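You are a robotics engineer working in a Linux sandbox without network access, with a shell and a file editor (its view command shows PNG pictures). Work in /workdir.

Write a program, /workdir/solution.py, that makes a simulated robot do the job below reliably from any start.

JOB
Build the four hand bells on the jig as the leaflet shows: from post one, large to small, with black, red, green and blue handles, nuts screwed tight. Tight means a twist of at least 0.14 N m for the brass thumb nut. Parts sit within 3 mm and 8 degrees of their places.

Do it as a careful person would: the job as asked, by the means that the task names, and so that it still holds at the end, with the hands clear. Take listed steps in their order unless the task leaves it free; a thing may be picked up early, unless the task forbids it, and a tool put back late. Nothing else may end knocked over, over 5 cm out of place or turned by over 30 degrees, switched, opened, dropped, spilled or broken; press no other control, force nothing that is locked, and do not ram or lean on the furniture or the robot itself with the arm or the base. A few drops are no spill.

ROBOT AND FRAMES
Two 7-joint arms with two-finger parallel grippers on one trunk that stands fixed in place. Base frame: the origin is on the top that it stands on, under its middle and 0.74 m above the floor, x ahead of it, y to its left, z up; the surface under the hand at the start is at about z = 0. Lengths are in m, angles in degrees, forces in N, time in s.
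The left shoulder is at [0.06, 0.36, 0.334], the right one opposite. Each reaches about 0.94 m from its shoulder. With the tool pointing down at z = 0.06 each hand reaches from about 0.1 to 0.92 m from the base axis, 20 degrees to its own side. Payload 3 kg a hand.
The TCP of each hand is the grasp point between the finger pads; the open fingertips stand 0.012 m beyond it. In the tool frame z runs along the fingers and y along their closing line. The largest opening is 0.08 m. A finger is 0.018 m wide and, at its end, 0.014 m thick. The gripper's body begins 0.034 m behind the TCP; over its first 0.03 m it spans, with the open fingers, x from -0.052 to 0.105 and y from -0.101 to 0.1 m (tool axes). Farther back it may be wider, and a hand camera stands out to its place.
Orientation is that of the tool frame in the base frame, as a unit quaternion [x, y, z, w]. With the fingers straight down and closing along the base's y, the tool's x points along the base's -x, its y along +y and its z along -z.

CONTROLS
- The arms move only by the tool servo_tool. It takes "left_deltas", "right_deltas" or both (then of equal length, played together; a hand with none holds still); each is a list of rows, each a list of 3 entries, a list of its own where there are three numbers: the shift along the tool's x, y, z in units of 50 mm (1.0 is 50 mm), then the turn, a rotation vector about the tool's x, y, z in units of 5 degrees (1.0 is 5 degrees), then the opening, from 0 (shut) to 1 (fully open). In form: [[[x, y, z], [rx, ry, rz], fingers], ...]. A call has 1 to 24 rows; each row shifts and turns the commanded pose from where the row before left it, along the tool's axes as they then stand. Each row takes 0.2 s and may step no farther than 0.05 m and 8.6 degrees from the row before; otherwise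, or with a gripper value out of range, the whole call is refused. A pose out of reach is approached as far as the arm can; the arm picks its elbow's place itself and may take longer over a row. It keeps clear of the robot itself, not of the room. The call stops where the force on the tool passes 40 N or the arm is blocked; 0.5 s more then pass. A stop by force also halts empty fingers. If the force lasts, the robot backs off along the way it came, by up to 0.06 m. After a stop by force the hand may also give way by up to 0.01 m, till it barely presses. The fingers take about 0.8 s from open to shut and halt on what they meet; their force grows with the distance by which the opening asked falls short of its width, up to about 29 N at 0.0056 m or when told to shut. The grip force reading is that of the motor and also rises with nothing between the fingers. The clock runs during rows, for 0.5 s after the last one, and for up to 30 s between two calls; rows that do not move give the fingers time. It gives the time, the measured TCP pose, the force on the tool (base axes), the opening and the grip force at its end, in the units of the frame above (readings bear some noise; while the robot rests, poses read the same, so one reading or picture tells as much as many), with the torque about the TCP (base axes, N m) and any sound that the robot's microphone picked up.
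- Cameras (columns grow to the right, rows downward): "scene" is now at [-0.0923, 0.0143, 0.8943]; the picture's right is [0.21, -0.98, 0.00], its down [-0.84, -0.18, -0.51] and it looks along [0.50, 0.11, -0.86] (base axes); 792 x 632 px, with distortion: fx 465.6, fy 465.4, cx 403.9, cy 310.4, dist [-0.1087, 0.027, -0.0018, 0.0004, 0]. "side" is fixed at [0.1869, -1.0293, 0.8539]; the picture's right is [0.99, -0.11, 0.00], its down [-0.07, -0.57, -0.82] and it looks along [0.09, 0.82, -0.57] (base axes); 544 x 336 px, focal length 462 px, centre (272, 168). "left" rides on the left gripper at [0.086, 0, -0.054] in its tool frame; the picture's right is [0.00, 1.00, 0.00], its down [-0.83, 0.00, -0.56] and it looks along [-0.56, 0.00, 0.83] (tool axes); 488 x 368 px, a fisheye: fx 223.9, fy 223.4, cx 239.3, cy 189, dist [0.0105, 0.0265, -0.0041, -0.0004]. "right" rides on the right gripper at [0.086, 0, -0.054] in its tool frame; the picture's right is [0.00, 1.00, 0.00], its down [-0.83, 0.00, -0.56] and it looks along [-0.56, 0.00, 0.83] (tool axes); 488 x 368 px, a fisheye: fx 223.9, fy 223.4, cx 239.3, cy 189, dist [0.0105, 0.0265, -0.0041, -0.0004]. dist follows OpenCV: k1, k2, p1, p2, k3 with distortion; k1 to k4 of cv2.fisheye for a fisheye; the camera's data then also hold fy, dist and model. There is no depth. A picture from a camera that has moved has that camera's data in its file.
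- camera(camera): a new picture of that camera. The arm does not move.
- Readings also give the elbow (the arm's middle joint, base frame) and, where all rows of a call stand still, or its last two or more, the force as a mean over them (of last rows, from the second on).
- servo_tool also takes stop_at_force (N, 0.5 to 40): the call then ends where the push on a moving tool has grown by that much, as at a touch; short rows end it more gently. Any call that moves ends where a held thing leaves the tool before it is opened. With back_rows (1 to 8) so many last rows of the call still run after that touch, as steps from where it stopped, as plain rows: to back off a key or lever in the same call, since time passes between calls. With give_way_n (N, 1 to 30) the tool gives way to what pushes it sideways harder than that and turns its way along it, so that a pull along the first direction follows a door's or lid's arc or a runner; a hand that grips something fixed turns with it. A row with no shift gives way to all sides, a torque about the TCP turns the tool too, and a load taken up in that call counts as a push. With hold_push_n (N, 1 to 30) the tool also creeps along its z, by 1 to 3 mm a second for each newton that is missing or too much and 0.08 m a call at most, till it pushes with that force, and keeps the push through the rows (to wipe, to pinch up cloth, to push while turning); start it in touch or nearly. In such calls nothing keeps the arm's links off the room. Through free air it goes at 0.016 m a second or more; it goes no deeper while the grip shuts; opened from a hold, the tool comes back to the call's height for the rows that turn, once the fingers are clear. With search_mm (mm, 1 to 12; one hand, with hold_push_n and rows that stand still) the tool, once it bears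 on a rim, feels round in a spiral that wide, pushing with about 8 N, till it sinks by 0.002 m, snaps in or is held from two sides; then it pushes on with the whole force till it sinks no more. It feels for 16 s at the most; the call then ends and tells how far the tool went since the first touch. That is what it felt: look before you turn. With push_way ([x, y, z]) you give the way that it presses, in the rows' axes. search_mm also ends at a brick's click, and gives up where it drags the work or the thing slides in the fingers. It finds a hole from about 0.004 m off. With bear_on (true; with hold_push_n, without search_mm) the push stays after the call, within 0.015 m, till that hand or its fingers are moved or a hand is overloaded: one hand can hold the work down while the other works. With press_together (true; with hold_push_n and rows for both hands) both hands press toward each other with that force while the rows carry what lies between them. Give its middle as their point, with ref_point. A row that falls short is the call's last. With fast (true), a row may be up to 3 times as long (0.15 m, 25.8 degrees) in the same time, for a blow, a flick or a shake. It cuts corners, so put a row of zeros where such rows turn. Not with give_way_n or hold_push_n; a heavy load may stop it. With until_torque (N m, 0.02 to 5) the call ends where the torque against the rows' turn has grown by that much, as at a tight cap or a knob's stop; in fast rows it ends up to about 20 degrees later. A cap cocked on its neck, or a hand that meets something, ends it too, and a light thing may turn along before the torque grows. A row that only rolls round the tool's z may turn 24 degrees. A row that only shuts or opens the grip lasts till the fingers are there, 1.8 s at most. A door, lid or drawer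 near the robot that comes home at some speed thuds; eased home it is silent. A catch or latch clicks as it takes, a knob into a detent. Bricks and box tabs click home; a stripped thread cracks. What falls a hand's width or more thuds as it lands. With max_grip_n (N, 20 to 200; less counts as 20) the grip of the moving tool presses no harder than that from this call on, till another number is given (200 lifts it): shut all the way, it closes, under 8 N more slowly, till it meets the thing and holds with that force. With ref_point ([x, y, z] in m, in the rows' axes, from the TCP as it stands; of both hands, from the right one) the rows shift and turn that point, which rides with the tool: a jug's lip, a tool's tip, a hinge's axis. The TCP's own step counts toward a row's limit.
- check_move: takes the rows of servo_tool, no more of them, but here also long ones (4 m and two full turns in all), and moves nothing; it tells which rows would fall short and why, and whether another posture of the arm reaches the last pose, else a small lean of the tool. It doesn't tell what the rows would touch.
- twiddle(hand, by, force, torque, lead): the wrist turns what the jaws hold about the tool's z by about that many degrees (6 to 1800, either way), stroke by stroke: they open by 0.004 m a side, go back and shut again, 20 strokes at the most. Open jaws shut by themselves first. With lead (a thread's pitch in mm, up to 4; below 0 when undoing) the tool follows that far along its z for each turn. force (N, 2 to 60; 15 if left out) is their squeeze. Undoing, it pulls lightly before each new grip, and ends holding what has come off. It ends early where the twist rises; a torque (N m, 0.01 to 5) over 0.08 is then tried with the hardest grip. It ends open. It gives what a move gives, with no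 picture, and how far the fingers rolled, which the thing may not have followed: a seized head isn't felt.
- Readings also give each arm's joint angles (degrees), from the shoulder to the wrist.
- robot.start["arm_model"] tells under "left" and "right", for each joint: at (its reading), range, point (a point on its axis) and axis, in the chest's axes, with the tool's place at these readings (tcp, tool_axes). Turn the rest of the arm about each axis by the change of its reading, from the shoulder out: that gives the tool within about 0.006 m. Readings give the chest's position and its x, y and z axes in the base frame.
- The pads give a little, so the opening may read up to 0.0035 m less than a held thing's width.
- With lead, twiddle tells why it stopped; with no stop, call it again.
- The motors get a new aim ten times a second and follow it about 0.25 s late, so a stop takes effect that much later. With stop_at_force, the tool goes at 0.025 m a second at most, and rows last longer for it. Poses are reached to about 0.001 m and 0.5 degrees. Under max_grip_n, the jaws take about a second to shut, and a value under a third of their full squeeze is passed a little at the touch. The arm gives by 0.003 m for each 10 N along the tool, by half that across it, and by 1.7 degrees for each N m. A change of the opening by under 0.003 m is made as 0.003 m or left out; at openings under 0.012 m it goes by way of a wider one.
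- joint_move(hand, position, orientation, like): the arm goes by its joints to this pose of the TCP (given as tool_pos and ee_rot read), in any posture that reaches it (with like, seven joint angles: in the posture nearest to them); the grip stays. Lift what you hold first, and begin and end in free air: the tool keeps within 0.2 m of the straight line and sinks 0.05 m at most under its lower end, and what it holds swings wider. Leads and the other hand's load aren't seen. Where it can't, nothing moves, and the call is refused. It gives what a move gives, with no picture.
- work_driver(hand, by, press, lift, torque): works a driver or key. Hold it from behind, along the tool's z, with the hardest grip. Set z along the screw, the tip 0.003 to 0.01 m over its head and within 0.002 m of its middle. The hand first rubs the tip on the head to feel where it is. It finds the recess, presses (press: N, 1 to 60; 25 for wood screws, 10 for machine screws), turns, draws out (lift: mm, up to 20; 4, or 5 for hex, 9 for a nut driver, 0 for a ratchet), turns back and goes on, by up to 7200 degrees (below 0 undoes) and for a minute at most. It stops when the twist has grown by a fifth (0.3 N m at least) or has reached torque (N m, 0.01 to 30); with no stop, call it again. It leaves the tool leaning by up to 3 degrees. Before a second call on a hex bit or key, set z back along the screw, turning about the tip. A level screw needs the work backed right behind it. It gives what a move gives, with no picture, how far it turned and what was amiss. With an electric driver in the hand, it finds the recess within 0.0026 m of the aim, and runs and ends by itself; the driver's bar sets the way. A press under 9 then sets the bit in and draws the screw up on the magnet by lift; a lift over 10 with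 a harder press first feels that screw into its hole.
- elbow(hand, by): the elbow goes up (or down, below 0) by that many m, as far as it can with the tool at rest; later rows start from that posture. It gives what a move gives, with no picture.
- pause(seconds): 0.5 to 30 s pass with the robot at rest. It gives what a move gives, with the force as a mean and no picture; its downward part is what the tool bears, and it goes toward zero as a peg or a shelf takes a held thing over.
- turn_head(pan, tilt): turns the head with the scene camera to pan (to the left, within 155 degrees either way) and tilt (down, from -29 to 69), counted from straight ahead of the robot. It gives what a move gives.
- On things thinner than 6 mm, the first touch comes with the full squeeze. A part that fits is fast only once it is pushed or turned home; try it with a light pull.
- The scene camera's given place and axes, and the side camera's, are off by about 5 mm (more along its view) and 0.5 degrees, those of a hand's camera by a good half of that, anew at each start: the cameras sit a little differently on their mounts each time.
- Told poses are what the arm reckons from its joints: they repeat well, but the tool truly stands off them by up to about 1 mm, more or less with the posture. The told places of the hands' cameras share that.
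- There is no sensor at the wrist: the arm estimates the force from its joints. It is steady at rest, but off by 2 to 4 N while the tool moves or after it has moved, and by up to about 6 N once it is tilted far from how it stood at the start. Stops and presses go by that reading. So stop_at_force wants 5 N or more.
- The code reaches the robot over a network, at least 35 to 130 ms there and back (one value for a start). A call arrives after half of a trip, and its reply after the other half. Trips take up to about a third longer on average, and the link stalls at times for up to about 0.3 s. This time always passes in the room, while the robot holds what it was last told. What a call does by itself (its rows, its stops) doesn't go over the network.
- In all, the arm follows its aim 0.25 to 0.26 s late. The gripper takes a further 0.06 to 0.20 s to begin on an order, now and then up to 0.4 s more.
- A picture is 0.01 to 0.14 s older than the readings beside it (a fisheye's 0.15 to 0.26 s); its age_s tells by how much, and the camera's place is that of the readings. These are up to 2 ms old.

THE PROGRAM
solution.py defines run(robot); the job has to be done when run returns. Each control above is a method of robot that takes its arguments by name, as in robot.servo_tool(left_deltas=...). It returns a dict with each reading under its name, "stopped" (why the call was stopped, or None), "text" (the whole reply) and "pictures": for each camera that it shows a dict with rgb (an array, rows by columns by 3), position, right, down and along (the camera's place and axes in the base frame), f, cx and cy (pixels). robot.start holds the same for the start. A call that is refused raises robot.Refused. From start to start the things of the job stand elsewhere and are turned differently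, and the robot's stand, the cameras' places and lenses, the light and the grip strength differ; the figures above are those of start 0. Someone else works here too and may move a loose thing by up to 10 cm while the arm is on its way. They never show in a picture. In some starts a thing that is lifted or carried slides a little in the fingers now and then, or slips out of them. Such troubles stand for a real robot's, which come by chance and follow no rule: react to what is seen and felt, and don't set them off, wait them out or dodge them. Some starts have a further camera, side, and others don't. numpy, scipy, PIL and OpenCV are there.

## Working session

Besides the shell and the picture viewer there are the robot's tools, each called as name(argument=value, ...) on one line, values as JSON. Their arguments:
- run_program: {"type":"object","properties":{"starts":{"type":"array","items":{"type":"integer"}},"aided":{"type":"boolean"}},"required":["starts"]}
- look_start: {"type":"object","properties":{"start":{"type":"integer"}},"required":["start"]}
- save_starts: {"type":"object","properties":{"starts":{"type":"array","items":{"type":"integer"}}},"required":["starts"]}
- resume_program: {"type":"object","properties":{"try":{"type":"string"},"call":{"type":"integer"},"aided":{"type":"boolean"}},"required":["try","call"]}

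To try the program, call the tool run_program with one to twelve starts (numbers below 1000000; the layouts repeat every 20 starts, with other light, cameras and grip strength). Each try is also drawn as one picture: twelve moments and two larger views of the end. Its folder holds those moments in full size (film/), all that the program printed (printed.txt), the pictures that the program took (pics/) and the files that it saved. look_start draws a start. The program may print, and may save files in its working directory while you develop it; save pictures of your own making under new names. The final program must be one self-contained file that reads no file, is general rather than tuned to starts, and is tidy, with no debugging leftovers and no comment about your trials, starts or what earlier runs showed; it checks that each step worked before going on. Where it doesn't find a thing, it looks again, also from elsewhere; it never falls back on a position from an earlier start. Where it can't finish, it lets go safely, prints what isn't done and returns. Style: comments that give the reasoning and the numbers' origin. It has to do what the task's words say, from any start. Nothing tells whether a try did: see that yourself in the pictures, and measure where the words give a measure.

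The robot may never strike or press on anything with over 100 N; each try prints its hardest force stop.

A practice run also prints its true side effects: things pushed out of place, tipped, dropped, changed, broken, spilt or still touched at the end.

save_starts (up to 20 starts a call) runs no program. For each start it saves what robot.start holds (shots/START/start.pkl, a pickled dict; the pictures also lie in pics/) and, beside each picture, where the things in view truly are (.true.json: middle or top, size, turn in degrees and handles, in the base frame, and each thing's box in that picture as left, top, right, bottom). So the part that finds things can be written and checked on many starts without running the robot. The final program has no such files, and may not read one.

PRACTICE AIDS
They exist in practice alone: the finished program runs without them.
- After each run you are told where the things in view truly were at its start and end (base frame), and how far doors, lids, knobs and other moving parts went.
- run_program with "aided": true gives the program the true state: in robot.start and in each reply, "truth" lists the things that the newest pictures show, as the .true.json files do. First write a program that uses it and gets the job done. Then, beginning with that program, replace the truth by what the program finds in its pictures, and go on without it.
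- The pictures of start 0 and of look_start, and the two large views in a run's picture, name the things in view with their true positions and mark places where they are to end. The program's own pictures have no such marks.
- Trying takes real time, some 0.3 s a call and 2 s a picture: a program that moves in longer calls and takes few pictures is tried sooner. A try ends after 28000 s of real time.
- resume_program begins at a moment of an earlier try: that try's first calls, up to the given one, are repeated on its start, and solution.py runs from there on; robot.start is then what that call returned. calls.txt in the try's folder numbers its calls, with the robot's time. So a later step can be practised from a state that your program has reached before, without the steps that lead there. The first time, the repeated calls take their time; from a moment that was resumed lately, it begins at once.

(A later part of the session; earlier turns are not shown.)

```bash
cd /workdir/dev; cat p1_core.py
```

```text
"""Builds four hand bells on their jig: rods, cups, ferrules, handles and nuts, as the leaflet shows.

Lengths are in metres and angles in degrees, in the base frame unless a comment says otherwise.
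"""
import math
import time
from dataclasses import dataclass, replace
from functools import cache, cached_property
from itertools import product

import cv2
import numpy as np
from scipy import ndimage
from scipy.optimize import least_squares, linear_sum_assignment
from scipy.spatial.transform import Rotation

MM = 0.001
UP = np.array([0.0, 0.0, 1.0])


class Trouble(Exception):
    """A step did not work out; the caller looks again and retries, or gives the step up."""


class Missing(Trouble):
    """A search of the whole table found no part that a hand can take."""


# ---------------------------------------------------------------------------------- geometry

def unit(v):
    return v / np.linalg.norm(v, axis=-1, keepdims=True)


def heading(yaw):
    """The level unit vector at this angle from the base's x."""
    return np.array([math.cos(math.radians(yaw)), math.sin(math.radians(yaw)), 0.0])


def bearing(v):
    return math.degrees(math.atan2(v[1], v[0]))


def wrap(angle, period=360.0):
    return (angle + period / 2) % period - period / 2


def at(point, z):
    return np.array([point[0], point[1], z])


def apart(a, b):
    """Distance as seen from above."""
    return math.hypot(a[0] - b[0], a[1] - b[1])


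def hand_axes(yaw, pitch=0.0):
    """Tool axes (columns). At pitch 0 the fingers point down and the hand's camera faces `yaw`;
    a positive pitch turns the hand about its closing line so that the camera rises."""
    return Rotation.from_euler("yz", [pitch, yaw], degrees=True).as_matrix() @ np.diag([-1.0, 1.0, -1.0])


# -------------------------------------------------------------------------------- kinematics

# Link lengths and joint ranges as robot.start["arm_model"] lays them out.
UPPER_ARM, FOREARM, KNEE, WRIST_OFFSET, HAND_LENGTH = 0.316, 0.384, 0.0825, 0.088, 0.207
SHOULDER = {"left": np.array([0.06, 0.36, 0.334]), "right": np.array([0.06, -0.36, 0.334])}
# The fourth joint is kept above 45: the arm is straight, and can pull no more, at 27.
JOINT_LOW = np.array([-164, -99, -164, 45, -164, -33, -209])
JOINT_HIGH = np.array([164, 99, 164, 174, 164, 179, 119])


def angle_about(a, b, axis):
    return np.degrees(np.arctan2((np.cross(a, b) * axis).sum(-1), (a * b).sum(-1)))


def postures(side, point, axes):
    """Joint angles (rows) that reach a tool pose. The last joint is swept; it fixes the wrist's
    centre, the triangle shoulder-elbow-wrist gives the elbow, and the joint axes give the rest."""
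    mirror = 1 if side == "right" else -1
    q7 = np.tile(np.arange(JOINT_LOW[6], JOINT_HIGH[6], 3.0), 2)
    branch = np.repeat([1, -1], len(q7) // 2)
    roll = np.radians(q7 * mirror)[:, None]
    offset = -np.cos(roll) * axes[:, 0] + np.sin(roll) * axes[:, 1]
    axis6 = np.cross(offset, axes[:, 2])
    span = point - HAND_LENGTH * axes[:, 2] - WRIST_OFFSET * offset - SHOULDER[side]
    length, along = np.linalg.norm(span, axis=1), unit(span)
    upper, fore = math.hypot(UPPER_ARM, KNEE), math.hypot(FOREARM, KNEE)
    with np.errstate(invalid="ignore", divide="ignore"):
        inner = np.arccos((upper ** 2 + fore ** 2 - length ** 2) / (2 * upper * fore))
        q4 = np.pi - inner + math.atan2(KNEE, UPPER_ARM) + math.atan2(KNEE, FOREARM)
        slant = np.arcsin(upper * np.sin(inner) / length) + math.atan2(KNEE, FOREARM)
        share = (along * axis6).sum(1)
        across = unit(axis6 - share[:, None] * along)
        cosine = -share / np.sqrt(1 - share ** 2) / np.tan(slant)
        swing = cosine[:, None] * across + (branch * np.sqrt(1 - cosine ** 2))[:, None] * np.cross(along, across)
    axis5 = np.cos(slant)[:, None] * along + np.sin(slant)[:, None] * swing
    axis4 = np.cross(along, swing)
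    axis3 = np.cos(slant - q4)[:, None] * along + np.sin(slant - q4)[:, None] * swing
    q5, q6 = angle_about(axis4, axis6, axis5), angle_about(axis5, axes[:, 2], axis6)
    found = []
    for lean in (1, -1):
        q1 = np.arctan2(lean * axis3[:, 1], lean * axis3[:, 0])
        q2 = lean * np.arccos(np.clip(axis3[:, 2], -1, 1))
        q3 = angle_about(np.c_[-np.sin(q1), np.cos(q1), 0 * q1], axis4, axis3)
        found.append(np.c_[mirror * np.degrees(q1), np.degrees(q2), mirror * q3, np.degrees(q4), mirror * q5, q6, q7])
    found = np.vstack(found)
    return found[np.isfinite(found).all(1)]


def best_posture(side, point, axes):
    """The easiest elbow-up posture for a pose and its ease (higher is better), or (None, -inf)."""
    q = postures(side, point, axes)
    # A degree of the elbow's range is worth more travel of the hand than one of any other joint.
    room = (np.minimum(q - JOINT_LOW, JOINT_HIGH - q) * [1, 1, 1, 2.5, 1, 1, 1]).min(1)
    usable = (room > 8) & (abs(q[:, 2]) < 60) & (abs(q[:, 4]) < 75)
    if not usable.any():
        return None, -math.inf
    ease = np.where(usable, np.minimum(room, 40) - 0.25 * abs(q[:, 2]) - 0.1 * abs(q[:, 4]), -math.inf)
    return q[ease.argmax()], ease.max()


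# ------------------------------------------------------------------------------------ cameras

CAMERA_IN_TOOL = np.array([0.086, 0.0, -0.054])
CAMERA_AXES = np.array([[0, 1, 0], [-0.826, 0, -0.5636], [-0.5636, 0, 0.826]])  # right, down, along


class View:
    """A picture with its camera. `mount` corrects the told camera pose: a shift and a rotation
    vector (radians), both in the camera's own axes."""

    def __init__(self, picture, mount=np.zeros(6)):
        self.picture, self.mount = picture, mount
        self.rgb = np.asarray(picture["rgb"], np.float32)
        told = Rotation.from_matrix([picture["right"], picture["down"], picture["along"]]).as_matrix()
        self.axes = Rotation.from_rotvec(mount[3:]).as_matrix().T @ told
        self.eye = np.asarray(picture["position"], float) + mount[:3] @ told
        self.focal = np.array([picture["f"], picture.get("fy", picture["f"])])
        self.centre = np.array([picture["cx"], picture["cy"]])
        self.dist = np.asarray(picture.get("dist", np.zeros(5)), float)
        self.fisheye = picture.get("model") == "fisheye"
        self.likenesses = {}

    def pixels(self, points):
        """Picture coordinates of points (any array with 3 in its last axis)."""
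        c = (np.asarray(points) - self.eye) @ self.axes.T
        k = self.dist
        if self.fisheye:
            radius = np.hypot(c[..., 0], c[..., 1]) + 1e-12
            angle = np.arctan2(radius, c[..., 2])
            a2 = angle * angle
            scale = angle * (1 + a2 * (k[0] + a2 * (k[1] + a2 * (k[2] + a2 * k[3])))) / radius
            flat = c[..., :2] * scale[..., None]
        else:
            x, y = (np.clip(c[..., i] / np.maximum(c[..., 2], 1e-6), -2, 2) for i in (0, 1))
            r2 = x * x + y * y
            scale = 1 + r2 * (k[0] + r2 * (k[1] + r2 * k[4]))
            flat = np.stack([x * scale + 2 * k[2] * x * y + k[3] * (r2 + 2 * x * x),
                             y * scale + 2 * k[3] * x * y + k[2] * (r2 + 2 * y * y)], -1)
        return flat * self.focal + self.centre

    def sample(self, image, points):
        """Values of a picture-sized image at 3D points; 0 outside the picture."""
        uv = self.pixels(points).astype(np.float32)
        rows = uv.reshape(-1, uv.shape[-2], 2)
        values = cv2.remap(image, rows[..., 0], rows[..., 1], cv2.INTER_LINEAR)
        return values.reshape(uv.shape[:-1] + image.shape[2:])

    @cached_property
    def clear(self):
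        """1 where the picture shows the room: for a hand, inside the lens's circle and off the gripper."""
        rows, columns = np.indices(self.rgb.shape[:2])
        across, down = (columns - self.centre[0]) / self.focal[0], (rows - self.centre[1]) / self.focal[1]
        if not self.fisheye:
            return np.ones(rows.shape, np.float32)
        return ((np.hypot(across, down) < 1.03) & (down < np.where(abs(across) < 0.28, 0.52, 0.19))).astype(np.float32)

    @cached_property
    def tint(self):
        """Log red/green, log blue/green and log brightness, each relative to the table's wood.
        The wood is taken from the warmer of the bright pixels, which undoes the camera's cast."""
        logs = np.log(cv2.GaussianBlur(self.rgb, (0, 0), 0.7) + 8)
        tint = np.dstack([logs[..., 0] - logs[..., 1], logs[..., 2] - logs[..., 1], logs.mean(2)])
        pixels = tint[::2, ::2][self.clear[::2, ::2] > 0]
        pixels = pixels[pixels[:, 2] > np.quantile(pixels[:, 2], 0.45)]
        warmth = pixels[:, 0] - pixels[:, 1]
        low, high = np.quantile(warmth, [0.7, 0.92])
        return tint - np.median(pixels[(warmth >= low) & (warmth <= high)], 0)

    @cached_property
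    def slopes(self):
        """Change of each colour per pixel along the rows and columns, relative to the light there."""
        light = cv2.GaussianBlur(self.rgb.mean(2), (0, 0), 6)[..., None] + 15
        smooth = cv2.GaussianBlur(self.rgb, (0, 0), 0.7)
        return [cv2.Scharr(smooth, -1, *order) / 32 / light for order in ((1, 0), (0, 1))]


# --------------------------------------------------------------------------------------- arms

FULL_OPENING = 0.08
# At this height a held rod's clapper passes over the finished bells (0.17), and the wrist, which
# ends 0.29 behind the TCP, passes under the wall shelf and its lamp (0.63).
TRAVEL_Z = 0.27
TRAVEL_X = 0.5  # a swing stays this near, clear of the leaflet's top and of the wall
STILL = [0.0, 0.0, 0.0]


class Arm:
    """One arm. Rows of servo_tool add up on the commanded pose, so that pose is kept here as
    `point` and `axes`; `reached` is what the arm tells."""

    def __init__(self, robot, side):
        self.robot, self.side = robot, side
        self.reply = robot.start
        self.opening = self.reading("finger_gap")
        self.mount = np.zeros(6)
        self.parked = False
        self.take_stock()

    def reading(self, name):
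        return self.reply[f"{self.side}_{name}"]

    @property
    def reached(self):
        return np.array(self.reading("tool_pos"), float)

    def take_stock(self):
        self.point, self.axes = self.reached, Rotation.from_quat(self.reading("ee_rot")).as_matrix()

    def rows_to(self, point, axes, step):
        """Equal rows from the commanded pose to a new one (a row may turn 8.6 degrees at most)."""
        turn = Rotation.from_matrix(self.axes.T @ axes).as_rotvec()
        count = max(1, math.ceil(np.linalg.norm(point - self.point) / step), math.ceil(np.degrees(np.linalg.norm(turn)) / 8))
        grip = min(1.0, self.opening / FULL_OPENING)
        rows = []
        for i in range(count):
            frame = self.axes @ Rotation.from_rotvec(turn * i / count).as_matrix()
            shift = frame.T @ (point - self.point) / count
            rows.append([(shift / 0.05).tolist(), (np.degrees(turn / count) / 5).tolist(), grip])
        return rows

    def play(self, rows, **options):
        self.reply = self.robot.servo_tool(**{f"{self.side}_deltas": rows}, **options)
        return self.reply["stopped"]

    def glide(self, point=None, axes=None, step=0.04, **options):
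        """Moves the tool along a straight line. Returns whether a stop cut the move short."""
        point = self.point if point is None else np.asarray(point, float)
        axes = self.axes if axes is None else axes
        rows = self.rows_to(point, axes, step)
        stopped = any(self.play(rows[first:first + 24], **options) for first in range(0, len(rows), 24))
        if stopped:
            # The commanded pose stays on the line, about where the tool has come to.
            way = point - self.point
            point = self.point + way * ((self.reached - self.point) @ way) / (way @ way + 1e-12)
        self.take_stock()
        if np.linalg.norm(self.point - point) < 4 * MM and np.abs(self.axes - axes).max() < 0.03:
            self.point, self.axes = point, axes
        elif not stopped:
            raise Trouble(f"the {self.side} arm fell short of {np.round(point, 3)}")
        return stopped

    def move(self, point=None, axes=None):
        """A move that should meet nothing."""
        if self.glide(point, axes):
            raise Trouble(f"the {self.side} arm was stopped: {self.reply['stopped']}")

    def centre_on(self, point):
        """Goes to a point, then takes out what friction has left of the sideways error."""
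        self.move(point)
        miss = at(point - self.reached, 0)
        if np.linalg.norm(miss) > 0.4 * MM:
            self.move(self.point + miss)

    def lower_to(self, z, step=5 * MM):
        """Goes down gently. Returns whether the hand got there before it met something. The force
        reading is off by up to 4 N on the move, so a touch has to be twice that."""
        return not self.glide(at(self.point, z), step=step, stop_at_force=8)

    def set_fingers(self, opening):
        self.opening = opening
        self.play([[STILL, STILL, min(1.0, opening / FULL_OPENING)]])
        return self.reading("finger_gap")

    def pose_at(self, angles):
        """The tool's point and axes at these joint angles."""
        model = self.robot.start["arm_model"][self.side]
        point, axes = np.array(model["tcp"]), np.transpose(model["tool_axes"])
        for pivot, axis, turn in reversed(list(zip(model["point"], model["axis"], angles - model["at"]))):
            rotation = Rotation.from_rotvec(np.radians(turn) * np.array(axis)).as_matrix()
            point, axes = pivot + rotation @ (point - pivot), rotation @ axes
        return point + self.robot.start["chest position"], axes

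    def swing(self, point, axes, posture):
        """One move by the joints. Returns False if the robot refuses it."""
        try:
            self.reply = self.robot.joint_move(hand=self.side, position=point.tolist(), like=posture.tolist(),
                                               orientation=Rotation.from_matrix(axes).as_quat().tolist())
        except self.robot.Refused:
            return False
        self.point, self.axes = point, axes
        if self.reply["stopped"]:
            self.take_stock()
            raise Trouble(f"the {self.side} arm was stopped: {self.reply['stopped']}")
        return True

    def rise(self):
        if abs(self.point[2] - TRAVEL_Z) > MM:
            self.move(at(self.point, TRAVEL_Z))

    def go(self, point, axes):
        """Goes to a pose by way of the travel height, in the best posture for it. A long move by the
        joints bulges up and outward, so it is cut into short ones whose ends are drawn back in."""
        high = at(point, TRAVEL_Z)
        posture = best_posture(self.side, high, axes)[0]
        if posture is None:
            raise Trouble(f"the {self.side} arm cannot reach {np.round(point, 3)}")
        self.rise()
        first = np.array(self.reading("joint angles"))
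        count = math.ceil((abs(posture - first) / [45, 25, 45, 25, 45, 30, 360]).max())
        for angles in np.linspace(first, posture, count + 1)[1:-1]:
            (x, y, _), between = self.pose_at(angles)
            self.swing(np.array([min(x, TRAVEL_X), y, TRAVEL_Z]), between, angles)
        if not self.swing(high, axes, posture):
            raise Trouble(f"the {self.side} arm finds no way to {np.round(point, 3)}")
        self.move(point)

    def look(self):
        # A fisheye's picture is up to 0.26 s old, so the arm has to have been at rest that long.
        time.sleep(0.4)
        return View(self.robot.camera(camera=self.side)["pictures"][self.side], self.mount)


def viewpoint(target, distance, yaw, lean, pitch):
    """Tool pose that puts the hand's camera `distance` from a target, seeing it toward `yaw`
    at `lean` from straight down."""
    axes = hand_axes(yaw, pitch)
    sight = math.sin(math.radians(lean)) * heading(yaw) - math.cos(math.radians(lean)) * UP
    return target - distance * sight - axes @ CAMERA_IN_TOOL, axes
```

```bash
cd /workdir/dev; cat p2_fit.py p3_shapes.py
```

```text
# ------------------------------------------------------------------- fitting outlines to edges

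def level_grid(centre, half, pitch):
    """Points of a level square grid; its columns run along the base's x, its rows along y."""
    steps = np.arange(-round(half / pitch), round(half / pitch) + 1) * pitch
    return centre + np.stack([*np.meshgrid(steps, steps), np.zeros((len(steps), len(steps)))], -1)


def polygon(corners, spacing=1 * MM):
    """An outline (points and their tangents) along a closed polygon."""
    points, tangents = [], []
    for start, end in zip(corners, np.roll(corners, -1, 0)):
        count = max(1, round(np.linalg.norm(end - start) / spacing))
        points.append(start + np.outer((np.arange(count) + 0.5) / count, end - start))
        tangents.append(np.tile(unit(end - start), (count, 1)))
    return np.vstack(points), np.vstack(tangents)


def rectangle(centre, yaw, length, width, spacing=1 * MM):
    corners = [(-1, -1), (1, -1), (1, 1), (-1, 1)]
    return polygon(np.array([centre + (a * length * heading(yaw) + b * width * heading(yaw + 90)) / 2
                             for a, b in corners]), spacing)


def circle(centre, radius, count=48):
    angle = np.linspace(0, 2 * np.pi, count, endpoint=False)
    ring = np.c_[np.cos(angle), np.sin(angle), 0 * angle]
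    return centre + radius * ring, np.cross(UP, ring)


def joined(*outlines):
    return tuple(np.vstack(column) for column in zip(*outlines))


def edge_strength(view, outline, shifts):
    """For each shift of an outline: how sharply the picture changes across it, from 0 to 1."""
    points, tangents = outline
    along = unit(view.pixels(points + 0.1 * MM * tangents) - view.pixels(points))
    moved = points + shifts[:, None]
    slope_x, slope_y = (view.sample(slopes, moved) for slopes in view.slopes)
    across = slope_x * along[:, 1:] - slope_y * along[:, :1]
    # Saturating, so that a highlight's edge counts no more than a plain one.
    return np.tanh(np.linalg.norm(across, axis=2) / 0.3).mean(1)


def fit_shift(pairs, reach, plane=np.eye(3)[:2]):
    """The shift within `plane` that lays outlines best on the edges of their views, and the
    strength of those edges. `pairs` holds (view, outline)."""
    best = np.zeros(3)
    for half, pitch in ((reach, 0.5 * MM), (0.5 * MM, 0.1 * MM)):
        shifts = best + level_grid(np.zeros(3), half, pitch).reshape(-1, 3)[:, :2] @ plane
        strength = np.mean([edge_strength(view, outline, shifts) for view, outline in pairs], 0)
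        best = shifts[strength.argmax()]
    return best, strength.max()


# The outline of a dark pad of the open gripper as the hand's camera sees it, in tool axes.
PAD = np.array([[8.8, 49.0, 9.4], [8.8, 39.6, 9.4], [-8.8, 40.1, 9.4],
                [-8.8, 40.1, -5.8], [-8.8, 48.3, -6.1], [8.8, 48.7, -5.8]]) * MM


def fit_mount(views):
    """Finds the error of a hand camera's told pose from where it sees the two open pads. That
    makes it right at the TCP, where it matters. Also returns how clear the pads' edges were."""
    # The mean of several pictures keeps the pads and washes out what lies behind them.
    picture = dict(views[-1].picture, rgb=np.mean([view.rgb for view in views], 0))
    told = View(picture)
    axes = told.axes.T @ CAMERA_AXES
    outlines = [polygon(told.eye + (PAD * [1, side, 1] - CAMERA_IN_TOOL) @ axes.T) for side in (-1, 1)]
    middles = np.array([points.mean(0) for points, _ in outlines])
    likely_error = np.array([2 * MM, 2 * MM, 5 * MM, 0.004, 0.004, 0.004])  # from the cameras' data
    mount = np.zeros(6)
    for reach in (10 * MM, 2 * MM, 1 * MM):
        view = View(picture, mount)
        shifts, strengths = zip(*(fit_shift([(view, outline)], reach, axes.T[1:]) for outline in outlines))
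        seen = view.pixels(middles + shifts)

        def misses(x):
            return np.r_[(View(picture, x * likely_error).pixels(middles) - seen).ravel() / 0.1, x]

        mount = least_squares(misses, np.zeros(6)).x * likely_error
    return mount, min(strengths)
# ---------------------------------------------------------------------------------- the parts

class Shape:
    """A turned part. `profile` lists (height, radius) in mm; `rings` the circles on it that show
    from above, such as its bore."""

    def __init__(self, name, colour, profile, rings=()):
        self.name, self.colour = name, colour
        self.profile = np.array(profile, float) * MM
        self.rings = np.array(rings, float).reshape(-1, 2) * MM
        self.height, self.radius = self.profile.max(0)
        # On its side, its axis dips by the angle (radians) that brings its weight lowest.
        dips = np.radians(np.arange(-20, 20, 0.25))
        self.dip = min(dips, key=lambda dip: ((self.profile - [0.4 * self.height, 0]) @ [math.sin(dip), math.cos(dip)]).max())

    def radius_at(self, height):
        return np.interp(height, *self.profile.T)

    def outline(self, view, base):
        """The edges that a camera sees of the part standing on `base`. Seen from the camera,
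        level circles stay circles on a level plane, so the silhouette is the rim of their union."""
        heights = np.union1d(self.profile[:, 0], np.arange(0, self.height, 1.5 * MM))
        radii = self.radius_at(heights)
        points, tangents = joined(*(circle(base + h * UP, r, 60) for h, r in zip(heights, radii)))
        drop = view.eye[2] - base[2] - heights
        flat = (points - view.eye)[:, :2] / (view.eye[2] - points[:, 2:])
        centres = (base - view.eye)[:2] / drop[:, None]
        depth = (radii / drop - np.linalg.norm(flat[:, None] - centres, axis=2)).max(1) * drop.mean()
        rim = np.flatnonzero(depth < 0.02 * MM)
        # Keep one point for each millimetre of the rim.
        rim = rim[np.unique((flat[rim] * drop.mean() / MM).round(), axis=0, return_index=True)[1]]
        return joined((points[rim], tangents[rim]), *(circle(base + h * UP, r, 40) for h, r in self.rings))


def cup_shape(name, height, mouth, waist):
    profile = [(0, mouth), (2, mouth - 0.5), (0.18 * height, 0.45 * waist + 0.55 * mouth), (0.4 * height, waist + 0.5),
               (0.86 * height, waist), (0.92 * height, 0.8 * waist), (0.97 * height, 0.5 * waist), (height, 2.6)]
    return Shape(name, "brass", profile, [(height, 2.6)])


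CUPS = [cup_shape(f"{size} cup", 49 - 4 * i, 29.25 - 2.65 * i, 19.8 - 1.0 * i)
        for i, size in enumerate(("largest", "large", "small", "smallest"))]
FERRULE = Shape("ferrule", "copper", [(0, 8.9), (10, 8.9)], [(10, 8.9), (10, 3)])
HANDLES = [Shape(f"{colour} handle", colour, [(0, 8.7), (3, 8.7), (12, 6.8), (20, 7.5), (30, 9.6), (40, 10.3), (47, 10), (52, 9)], [(52, 3)])
           for colour in ("black", "red", "green", "blue")]
NUT = Shape("nut", "brass", [(0, 10.4), (11, 10.4), (11.1, 5), (14, 6.3), (17, 7), (20, 6.3), (22.5, 4.3), (25, 1)])
# The rod from its collar up; its square shank and its clapper hang 35 mm under the collar.
ROD = Shape("rod", "steel", [(0, 10.5), (2, 10.5), (2.1, 2.5), (75.5, 2.5), (77, 1.2)], [(2, 10.5)])
SHANK_WIDTH, SHANK_LENGTH, ROD_HANG = 0.012, 0.013, 0.035
# A rod that has fallen shows its shank as well.
FALLEN_ROD = Shape("rod", "steel", [(0, 7), (12.9, 7), *(ROD.profile + [SHANK_LENGTH, 0]) / MM])


def shaft_outline(view, tip, length):
    """The edges of the last stretch of a standing rod, up to its rounded tip."""
    shaft = Shape("shaft", None, [(0, 2.5), (length / MM - 1.5, 2.5), (length / MM, 1.2)])
    return shaft.outline(view, tip - length * UP)


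@dataclass(eq=False)
class Part:
    """A part somewhere: `base` is the middle of its lower face and `axis` points to its top."""
    shape: Shape
    base: np.ndarray
    axis: np.ndarray

    @property
    def upright(self):
        return self.axis[2] > 0.9999

    @property
    def middle(self):
        return self.base + self.axis * self.shape.height / 2

    @property
    def top(self):
        return self.base + self.axis * self.shape.height

    def turned_to(self, axis):
        """The part turned about its middle."""
        return Part(self.shape, self.middle - unit(axis) * self.shape.height / 2, unit(axis))

    def moved(self, shift):
        return replace(self, base=self.base + shift)

    def seen_from(self, point, axes):
        """The same part in the axes of a tool at this pose."""
        return Part(self.shape, axes.T @ (self.base - point), axes.T @ self.axis)

    def carried(self, point, axes):
        """Undoes seen_from."""
        return Part(self.shape, point + axes @ self.base, axes @ self.axis)

    def hoops(self):
        """Points on the part's surface: one circle for each entry of its profile."""
        across = unit(np.cross(self.axis, [0.3, 0.5, 0.8]))
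        ring = circle(np.zeros(3), 1, 24)[0] @ [across, np.cross(self.axis, across), self.axis]
        return np.array([self.base + height * self.axis + radius * ring for height, radius in self.shape.profile])


@dataclass
class Frame:
    """A rectangular thing on the table; its length runs toward `yaw`."""
    centre: np.ndarray
    yaw: float
    length: float
    width: float

    def point(self, along, across, z):
        return at(self.centre + along * heading(self.yaw) + across * heading(self.yaw + 90), z)

    def holds(self, point, margin=0.0):
        offset = point - self.centre
        return ((abs(offset @ heading(self.yaw)) < self.length / 2 + margin)
                & (abs(offset @ heading(self.yaw + 90)) < self.width / 2 + margin))

    def outline(self, z, inset=0.0):
        return rectangle(at(self.centre, z), self.yaw, self.length - 2 * inset, self.width - 2 * inset, 4 * MM)

    def reversed(self):
        return replace(self, yaw=self.yaw + 180)


# Sizes of the fixtures, measured in pictures. A tray's length runs toward its pegs or rod holders.
JIG_SIZE, PLATE_TOP, POST_TOP = (0.33, 0.084), 0.022, 0.070
POST_SPACING, POST_WIDTH, SOCKET_WIDTH = 0.078, 0.018, 0.0135
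CUP_TRAY_SIZE, SMALL_TRAY_SIZE = (0.257, 0.218), (0.220, 0.234)
TRAY_FLOOR, RIM_TOP, RIM_WIDTH = 0.006, 0.0145, 0.005
HOLDERS, HOLDER_TOP, HOLDER_WIDTH = [(0.095, (i - 1.5) * 0.05) for i in range(4)], 0.046, 0.024
PEGS, PEG_TOP = [(0.068, (i - 1.5) * 0.051) for i in range(4)], 0.021
LEAFLET_SLOPE, LEAFLET_TOP = 1.25, 0.23
STAND_FRONT = 0.1  # how far ahead the foot of the head's pole reaches


def post_top(jig, index):
    """The jig's length runs from post one (index 0) to post four."""
    return jig.point((index - 1.5) * POST_SPACING, 0, POST_TOP)


def post_outline(jig, index):
    return joined(*(rectangle(post_top(jig, index), jig.yaw, side, side) for side in (POST_WIDTH, SOCKET_WIDTH)))


def jig_outline(jig):
    return joined(jig.outline(PLATE_TOP), *(post_outline(jig, index) for index in range(4)))


def tray_outline(tray):
    """The edges of the rim's shaded inner wall; its outer edge is wood on wood and hardly shows."""
    return joined(tray.outline(RIM_TOP, RIM_WIDTH), tray.outline(TRAY_FLOOR, RIM_WIDTH))
```

```bash
cd /workdir/dev; cat p4_see.py
```

```text
# ------------------------------------------------------------------------------ finding things

CLUTTER_CELL = 0.02
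FAIR_FIT = 0.3
SEARCH_HALF = 0.2  # parts are looked for this far around the middle of an overview


def ramp(values, low, high):
    return np.clip((values - low) / (high - low), 0, 1)


def likeness(view, colour):
    """How much each pixel looks like a material, from 0 to 1. The bounds lie midway between the
    material's tint (see View.tint) and that of whatever on the table looks most like it."""
    if colour not in view.likenesses:
        red, blue, light = np.moveaxis(view.tint, 2, 0)

        def close_to(red_there, blue_there, reach):
            return ramp(np.hypot(red - red_there, blue - blue_there), reach, reach / 2)

        rule = {
            "wood": lambda: ramp(red - blue, -0.09, -0.03) * ramp(abs(red), 0.3, 0.2),
            "jig": lambda: close_to(-0.17, 0.25, 0.13) * ramp(light, -1.0, -0.8),
            "felt": lambda: close_to(-0.22, 0.5, 0.25),
            "card": lambda: close_to(-0.06, 0.055, 0.07),
            "brass": lambda: ramp(-blue - 0.8 * abs(red - 0.02), 0.08, 0.24),
            "copper": lambda: ramp(red + 0.5 * np.minimum(blue + 0.1, 0), 0.12, 0.22) * ramp(red, 0.55, 0.45),
            "steel": lambda: close_to(-0.08, 0.16, 0.2) * ramp(blue - red, 0.07, 0.15),
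            # The lamp's glare on a handle's top turns black to grey and red to pink.
            "black": lambda: ramp(light, -0.35, -0.75) * close_to(-0.07, 0.1, 0.22),
            "red": lambda: ramp(red + np.minimum(blue + 0.05, 0), 0.25, 0.4),
            "green": lambda: ramp(-red, 0.22, 0.36) * ramp(-blue, -0.1, 0),
            "blue": lambda: ramp(blue, 0.3, 0.45) * ramp(-red, 0.05, 0.15),
        }[colour]
        view.likenesses[colour] = (rule() * view.clear).astype(np.float32)
    return view.likenesses[colour]


def find_frame(view, colour, size, z, around, reach):
    """The rectangle that has the most of a colour inside and wood around it, or None. The bar is
    low, since the robot's own shoulder can hide half of a tray from the head."""
    pitch = 4 * MM
    grid = level_grid(at(around, z), reach + 0.2, pitch)
    coloured, wooden = (view.sample(likeness(view, name), grid) for name in (colour, "wood"))
    coloured *= grid[..., 0] > STAND_FRONT
    offsets = level_grid(np.zeros(3), 0.2, pitch)
    best, frame = 0.2, None
    for yaw in range(-90, 90, 2):
        beyond = np.maximum(abs(offsets @ heading(yaw)) - size[0] / 2, abs(offsets @ heading(yaw + 90)) - size[1] / 2)
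        inside, outside = (cv2.matchTemplate(image, np.float32(mask / mask.sum()), cv2.TM_CCORR) for image, mask in (
            (coloured, beyond < -RIM_WIDTH), (1 + wooden - coloured, (beyond > -RIM_WIDTH) & (beyond < 0.012))))
        _, score, _, (column, row) = cv2.minMaxLoc(inside * outside)
        if score > best:
            best, frame = score, Frame(at(grid[row + len(offsets) // 2, column + len(offsets) // 2], 0), yaw, *size)
    return frame


def refit_frame(views, frame, outline, reach):
    """Moves and turns a frame till its outline lies on the edges. Also returns their strength."""
    for turns, pitch, reach in ((np.arange(-4, 4.1, 1), 1.5 * MM, reach), (np.arange(-0.6, 0.61, 0.2), 0.5 * MM, 1.5 * MM)):
        shifts = level_grid(np.zeros(3), reach, pitch).reshape(-1, 3)
        strength = np.array([np.mean([edge_strength(view, outline(replace(frame, yaw=frame.yaw + turn)), shifts)
                                      for view in views], 0) for turn in turns])
        turn, shift = np.unravel_index(strength.argmax(), strength.shape)
        frame = replace(frame, centre=frame.centre + shifts[shift], yaw=frame.yaw + turns[turn])
    return frame, strength.max()


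def digit_contrast(view, jig):
    """How much the four places of the digits stand out on the long side of the jig that faces a view."""
    side = np.sign((view.eye - jig.centre) @ heading(jig.yaw + 90))

    def light(along):
        spots = [jig.point(along + a * MM, side * jig.width / 2, z * MM) for a in range(-4, 5) for z in range(5, 15)]
        return view.sample(view.tint[..., 2].copy(), np.array(spots)).mean()

    places = (np.arange(4) - 1.5) * POST_SPACING
    return np.median([light(place) - (light(place - 0.015) + light(place + 0.015)) / 2 for place in places])


def find_tray(views, colour, size, fittings, around):
    """A tray near a place, with its length toward the end that has the fittings, and the strength
    of its edges."""
    roughs = [rough for view in views if (rough := find_frame(view, colour, size, TRAY_FLOOR, around, 0.15))]
    if not roughs:
        return None, 0.0
    # The trays are nearly square, so only the edges tell their length from their width.
    tray, strength = max((refit_frame(views, replace(rough, yaw=rough.yaw + turn), tray_outline, 9 * MM)
                          for rough in roughs for turn in (0, 90)), key=lambda result: result[1])

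    def floor_showing(frame):
        spots = np.array([circle(frame.point(*place, TRAY_FLOOR + 4 * MM), 1.5 * MM, 8)[0] for place in fittings])
        return np.median(np.mean([view.sample(likeness(view, colour), spots) for view in views], (0, 2)))

    return min(tray, tray.reversed(), key=floor_showing), strength


def find_clutter(view, fixtures):
    """Cells of the table (middle and height) that are covered by something large, such as the
    leaflet. One picture tells no heights, so each is taken to rise steeply from its near edge."""
    pitch = 4 * MM
    # Nearer than x = 0.38 the robot's own arms fill the head's picture.
    grid = level_grid(np.array([0.38 + 0.8, 0.15, 0]), 0.8, pitch)[:, :round(0.4 / pitch)]
    covered = view.sample(view.clear - np.maximum(likeness(view, "wood"), likeness(view, "card")), grid) > 0.5
    for fixture in fixtures:
        covered &= ~fixture.holds(grid, 0.015)
    covered = cv2.morphologyEx(np.uint8(covered), cv2.MORPH_CLOSE, disc(3))
    covered = cv2.morphologyEx(covered, cv2.MORPH_OPEN, disc(0.05 / pitch)) > 0
    step = round(CLUTTER_CELL / pitch)
    heights = np.minimum(LEAFLET_SLOPE * (np.cumsum(covered, 1) * pitch + CLUTTER_CELL), LEAFLET_TOP)
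    chosen = covered[::step, ::step]
    return np.c_[grid[::step, ::step][chosen][:, :2], heights[::step, ::step][chosen]]


def fit_standing(views, shape, base, reach):
    """A part standing near `base`, and the strength of its edges."""
    shift, strength = fit_shift([(view, shape.outline(view, base)) for view in views], reach)
    return Part(shape, base + shift, UP), strength


def silhouette(part, eye, origin, half, pitch):
    """The part's mask on the level grid around `origin`, as cast from a camera's place."""
    hoops = part.hoops()
    flat = eye + (hoops - eye) * (eye[2] - origin[2]) / (eye[2] - hoops[..., 2:])
    cells = ((flat - origin)[..., :2] / pitch + half) * 16
    mask = np.zeros((2 * half + 1, 2 * half + 1), np.uint8)
    for pair in zip(cells, cells[1:]):
        cv2.fillConvexPoly(mask, cv2.convexHull(np.vstack(pair).round().astype(np.int32)), 1, shift=4)
    return mask.astype(np.float32)


def lying(shape, middle, floor, yaw):
    """A part on its side on a flat floor."""
    part = Part(shape, middle - shape.height / 2 * UP, UP).turned_to(heading(yaw) - math.tan(shape.dip) * UP)
    return part.moved((floor - part.hoops()[..., 2].min()) * UP)


def disc(diameter):
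    size = 2 * round(diameter / 2) + 1
    return cv2.getStructuringElement(cv2.MORPH_ELLIPSE, (size, size))


def colour_map(view, colour, grid):
    """A colour's likeness on a level grid, with gaps of up to 6 mm (highlights, bores) filled in."""
    pitch = grid[0, 1, 0] - grid[0, 0, 0]
    return cv2.morphologyEx(view.sample(likeness(view, colour), grid), cv2.MORPH_CLOSE, disc(6 * MM / pitch))


def edge_layers(slope_x, slope_y, weight):
    """Edges as vectors at twice their angle. The product of two such is positive where the edges
    run alike, whichever side is the lighter, and averages to nothing over a pattern."""
    doubled = ((slope_x + 1j * slope_y) ** 2).sum(2)
    doubled *= weight / (abs(doubled) + 1e-12)
    return doubled.real, doubled.imag


def evidence(view, colour, grid):
    """A view's colour and edges on a level grid. What is hidden counts as half coloured."""
    clear = view.sample(view.clear, grid)
    slopes = np.stack([view.sample(slopes, grid) for slopes in view.slopes], -1)
    along_x, along_y = ((slopes * step[:, :, None]).sum(3) for step in np.gradient(view.pixels(grid), axis=(1, 0)))
    sharpness = np.tanh(np.linalg.norm(slopes, axis=(2, 3)) / 0.3) * clear
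    return np.float32(np.dstack([colour_map(view, colour, grid) + (1 - clear) / 2, *edge_layers(along_x, along_y, sharpness)]))


def template(inside, pitch):
    """Weights for `evidence` that score a silhouette: half by the colour's share inside it less that
    in a 3 mm band around it, and half by the edges along its rim. A perfect fit would score 1."""
    band = cv2.dilate(inside, disc(6 * MM / pitch)) - inside
    along_y, along_x = np.gradient(inside[..., None], axis=(0, 1))
    rim = np.hypot(along_x, along_y)[..., 0]
    return np.float32(np.dstack([inside / inside.sum() - band / band.sum(), *edge_layers(along_x, along_y, rim / rim.sum())]) / 2)


class Matcher:
    """Scores poses of a part near `first`, each at its best level shift of up to `reach`."""

    def __init__(self, views, first, reach):
        size = max(first.shape.height, 2 * first.shape.radius)
        self.views, self.origin = views, first.middle
        self.pitch = 1 * MM if size > 0.03 else 0.5 * MM
        self.half, self.slack = round((0.8 * size + 0.01) / self.pitch), round(reach / self.pitch)
        grid = level_grid(self.origin, (self.half + self.slack) * self.pitch, self.pitch)
        self.layers = [evidence(view, first.shape.colour, grid) for view in views]

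    def scores(self, part):
        """The fit at each shift."""
        masks = (silhouette(part, view.eye, self.origin, self.half, self.pitch) for view in self.views)
        return np.mean([cv2.matchTemplate(layers, template(mask, self.pitch), cv2.TM_CCORR) for layers, mask in zip(self.layers, masks)], 0)

    def best(self, parts):
        """The best of several poses and its fit."""
        results = []
        for part in parts:
            part = part.moved(at(self.origin - part.middle, 0))
            _, fit, _, (column, row) = cv2.minMaxLoc(self.scores(part))
            results.append((part.moved(np.array([column - self.slack, row - self.slack, 0]) * self.pitch), fit))
        return max(results, key=lambda result: result[1])


def fit_lying(views, shape, spot, floor, yaws):
    """The way of lying on the floor near a spot that fits best, and that fit."""
    poses = [lying(shape, spot, floor, yaw) for yaw in yaws]
    part, _ = Matcher(views, poses[0], 10 * MM).best(poses)
    return Matcher(views, part, 3 * MM).best(lying(shape, part.middle, floor, bearing(part.axis) + turn) for turn in range(-12, 13, 2))


def fit_propped(views, part):
    """Tilts, turns and raises a part for as long as it fits better: it may lean on something."""
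    fit = 0.0
    for step in (1, 0.5, 0.25):
        matcher, gained = Matcher(views, part, 8 * MM), True
        while gained:
            across = unit(np.cross(part.axis, UP + 0.01))
            tilts = min(0.3, 0.015 / part.shape.height) * step * np.array([across, np.cross(across, part.axis)])
            near = [pose for sign in (-1, 1) for pose in (part.moved(sign * step * 6 * MM * UP), *map(part.turned_to, part.axis + sign * tilts))]
            best, best_fit = matcher.best([part] + [pose for pose in near if -3 * MM < pose.hoops()[..., 2].min() < HOLDER_TOP])
            part, fit, gained = best, best_fit, best_fit > fit + 0.002
    return part, fit


def fit_pose(views, shape, spot, floor, thorough, yaws=range(0, 360, 20)):
    """The pose of a part near a spot, and its fit. A thorough fit also tries poses that lean on
    something, and takes one if it is clearly better than any on the flat floor."""
    flat = [fit_lying(views, shape, spot, floor, yaws)]
    if shape is not FALLEN_ROD:
        standing = Part(shape, at(spot, floor), UP)
        flat.append(Matcher(views, standing, 10 * MM).best([standing]))
    part, fit = max(flat, key=lambda result: result[1])
    if not thorough or not 0.4 * FAIR_FIT < fit < 2 * FAIR_FIT:
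        return part, fit
    starts = [start for start, _ in flat] + [flat[0][0].turned_to(-flat[0][0].axis)]
    propped, propped_fit = max((fit_propped(views, start) for start in starts), key=lambda result: result[1])
    return (propped, propped_fit) if propped_fit > fit + 0.06 else (part, fit)


def peaks(score, grid, least, spacing):
    """The points of a grid where a score peaks, the highest first."""
    top = (score > least) & (score == ndimage.maximum_filter(score, round(spacing / (grid[0, 1, 0] - grid[0, 0, 0]))))
    return grid[top][np.argsort(-score[top])][:24]


def colour_spots(views, shape, z, centre):
    """Places where the views agree on about as much of a part's colour as the part has."""
    pitch = 1.5 * MM
    grid = level_grid(at(centre, z), SEARCH_HALF, pitch)
    amount = sum(colour_map(view, shape.colour, grid) for view in views)
    amount /= np.maximum(1, sum(view.sample(view.clear, grid) for view in views))
    # A surround that has the colour too marks something larger than the part.
    near, around = (cv2.GaussianBlur(amount, (0, 0), share * shape.radius / pitch) for share in (0.6, 2))
    return peaks(near - around, grid, 0.25, 2 * shape.radius)


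def bore_spots(views, z, centre):
    """Places where the views agree on a dark hole in a lighter ring. That finds a standing
    ferrule even where its top mirrors the lamp and shows no colour."""
    grid = level_grid(at(centre, z), SEARCH_HALF, 1 * MM)
    depths = []
    for view in views:
        light = cv2.GaussianBlur(view.sample(view.tint[..., 2].copy(), grid), (0, 0), 1)
        ring = np.zeros((13, 13), np.uint8)
        cv2.circle(ring, (6, 6), 6, 1)
        depths.append(np.where(view.sample(view.clear, grid) > 0.5, cv2.erode(light, ring) - light, np.nan))
    return peaks(np.nan_to_num(np.fmin.reduce(depths)), grid, 0.08, 0.016)


def distinct(found, floor_under):
    """The parts with a fair fit, the best first and one for each place. A piece of a large part can
    pass for a ferrule, so those have the last claim."""
    ALL[:] = found
    parts = []
    for part, fit in sorted(found, key=lambda result: (result[0].shape is FERRULE, -result[1])):
        overlaps = any(apart(part.middle, other.middle) < 0.8 * (part.shape.radius + other.shape.radius) for other in parts)
        if fit > FAIR_FIT and not overlaps and floor_under(part.middle) is not None:
            parts.append(part)
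    return parts


def find_parts(views, shapes, wanted, centre, floor_under):
    """The loose parts of these shapes around a place, the clearest first. `floor_under` gives the
    height that a part would rest at, or None where no loose part can be."""
    found = []

    def places(spots):
        return [at(spot, floor_under(spot)) for spot in spots if floor_under(spot) is not None]

    cups = [shape for shape in CUPS if shape in shapes]
    if cups:
        # A standing cup's skirt mirrors the felt, so only its dome has colour, and only edges tell its size.
        spots = places(colour_spots(views, cups[-1], 0.035, centre))
        fits = [[fit_standing(views, shape, spot, 7 * MM) for shape in cups] for spot in spots]
        fits = [row if max(fit for _, fit in row) > 0.6 else [fit_pose(views, shape, spot, spot[2], True) for shape in cups]
                for spot, row in zip(spots, fits)]
        strengths = np.array([[fit for _, fit in row] for row in fits]).reshape(-1, len(cups))
        found += [fits[row][column] for row, column in zip(*linear_sum_assignment(-strengths))]
    if FERRULE in shapes:
        for spot in places(bore_spots(views, 0.014, centre)):
            part, strength = fit_standing(views, FERRULE, spot, 3 * MM)
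            top = circle(part.top, 6 * MM)[0]
            # Handles have a bore too, and a nut's knurls can look like one.
            others = max(np.mean([view.sample(likeness(view, other.colour), top) for view in views]) for other in (NUT, *HANDLES))
            coppery = max(view.sample(np.maximum(likeness(view, "copper"), ramp(view.tint[..., 2], 0.2, 0.4)), top).mean() for view in views)
            if strength > 0.4 and others < 0.25 < coppery:
                found.append((part, strength))
    for shape in (NUT, *HANDLES, FERRULE):
        for z in ((0.015, 0.045) if shape in HANDLES else (0.015,)) if shape in shapes else ():
            for spot in places(colour_spots(views, shape, z, centre)):
                if all(apart(spot, part.middle) > 0.012 or part.shape is not shape or fit < 1.3 * FAIR_FIT for part, fit in found):
                    found.append(fit_pose(views, shape, spot, spot[2], shape is wanted))
    return distinct(found, floor_under)


ALL = []
def socket_covered(views, top):
    """Whether a rod's collar covers the socket of a post or holder. An empty socket has under a
    quarter of the table's brightness, and a collar over a half."""
    light = np.mean([view.sample(view.tint[..., 2].copy(), circle(top, 3 * MM, 12)[0]) for view in views])
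    log("socket", light)
    return light > math.log(0.38)


def find_rods(views, tray):
    """The rods that stand in the tray's holders."""
    rods = [fit_standing(views, ROD, tray.point(*place, HOLDER_TOP), 4 * MM)[0] for place in HOLDERS]
    return [rod for rod in rods if socket_covered(views, rod.base)
            and fit_shift([(view, shaft_outline(view, rod.top, 0.05)) for view in views], 1 * MM)[1] > 0.22]


def find_fallen_rods(views, floor_under):
    """The rods that lie about, the clearest first. Two views agree on so thin a thing only at its
    true height, so each view is searched alone, and what it offers is then fitted in both."""
    yaws, found = np.arange(0, 360, 5), []
    for view in views:
        poses = [lying(FALLEN_ROD, view.eye, TRAY_FLOOR, yaw) for yaw in yaws]
        matcher = Matcher([view], poses[0], SEARCH_HALF)
        scores = np.array([matcher.scores(pose) for pose in poses])
        # The best direction at each place rides along as the grid's third entry.
        grid = np.dstack([level_grid(view.eye, SEARCH_HALF, matcher.pitch)[..., :2], yaws[scores.argmax(0)]])
        for *spot, yaw in peaks(scores.max(0), grid, 0.7 * FAIR_FIT, 0.05)[:3]:
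            if (floor := floor_under(at(spot, 0))) is not None:
                found.append(fit_pose(views, FALLEN_ROD, at(spot, floor), floor, True, [yaw, yaw + 180]))
    return distinct(found, floor_under)


def recognise(view, part, reach):
    """The standing part as a close view shows it, up to `reach` from where it is expected, or None."""
    seen, strength = fit_standing([view], part.shape, part.base, reach)
    if part.shape is ROD:
        log("recognise", part, seen, strength)
        return seen if socket_covered([view], seen.base) and strength > 0.25 else None
    crown = seen.base + 0.8 * part.shape.height * UP
    share = view.sample(likeness(view, part.shape.colour), level_grid(crown, 0.5 * part.shape.radius, 1 * MM)).mean()
    log("recognise", part, seen, strength, share)
    # Bright metal may mirror away its colour, but then its edges are sharp.
    return seen if strength > 0.3 and (share > 0.25 or (part.shape is FERRULE and strength > 0.6)) else None
```

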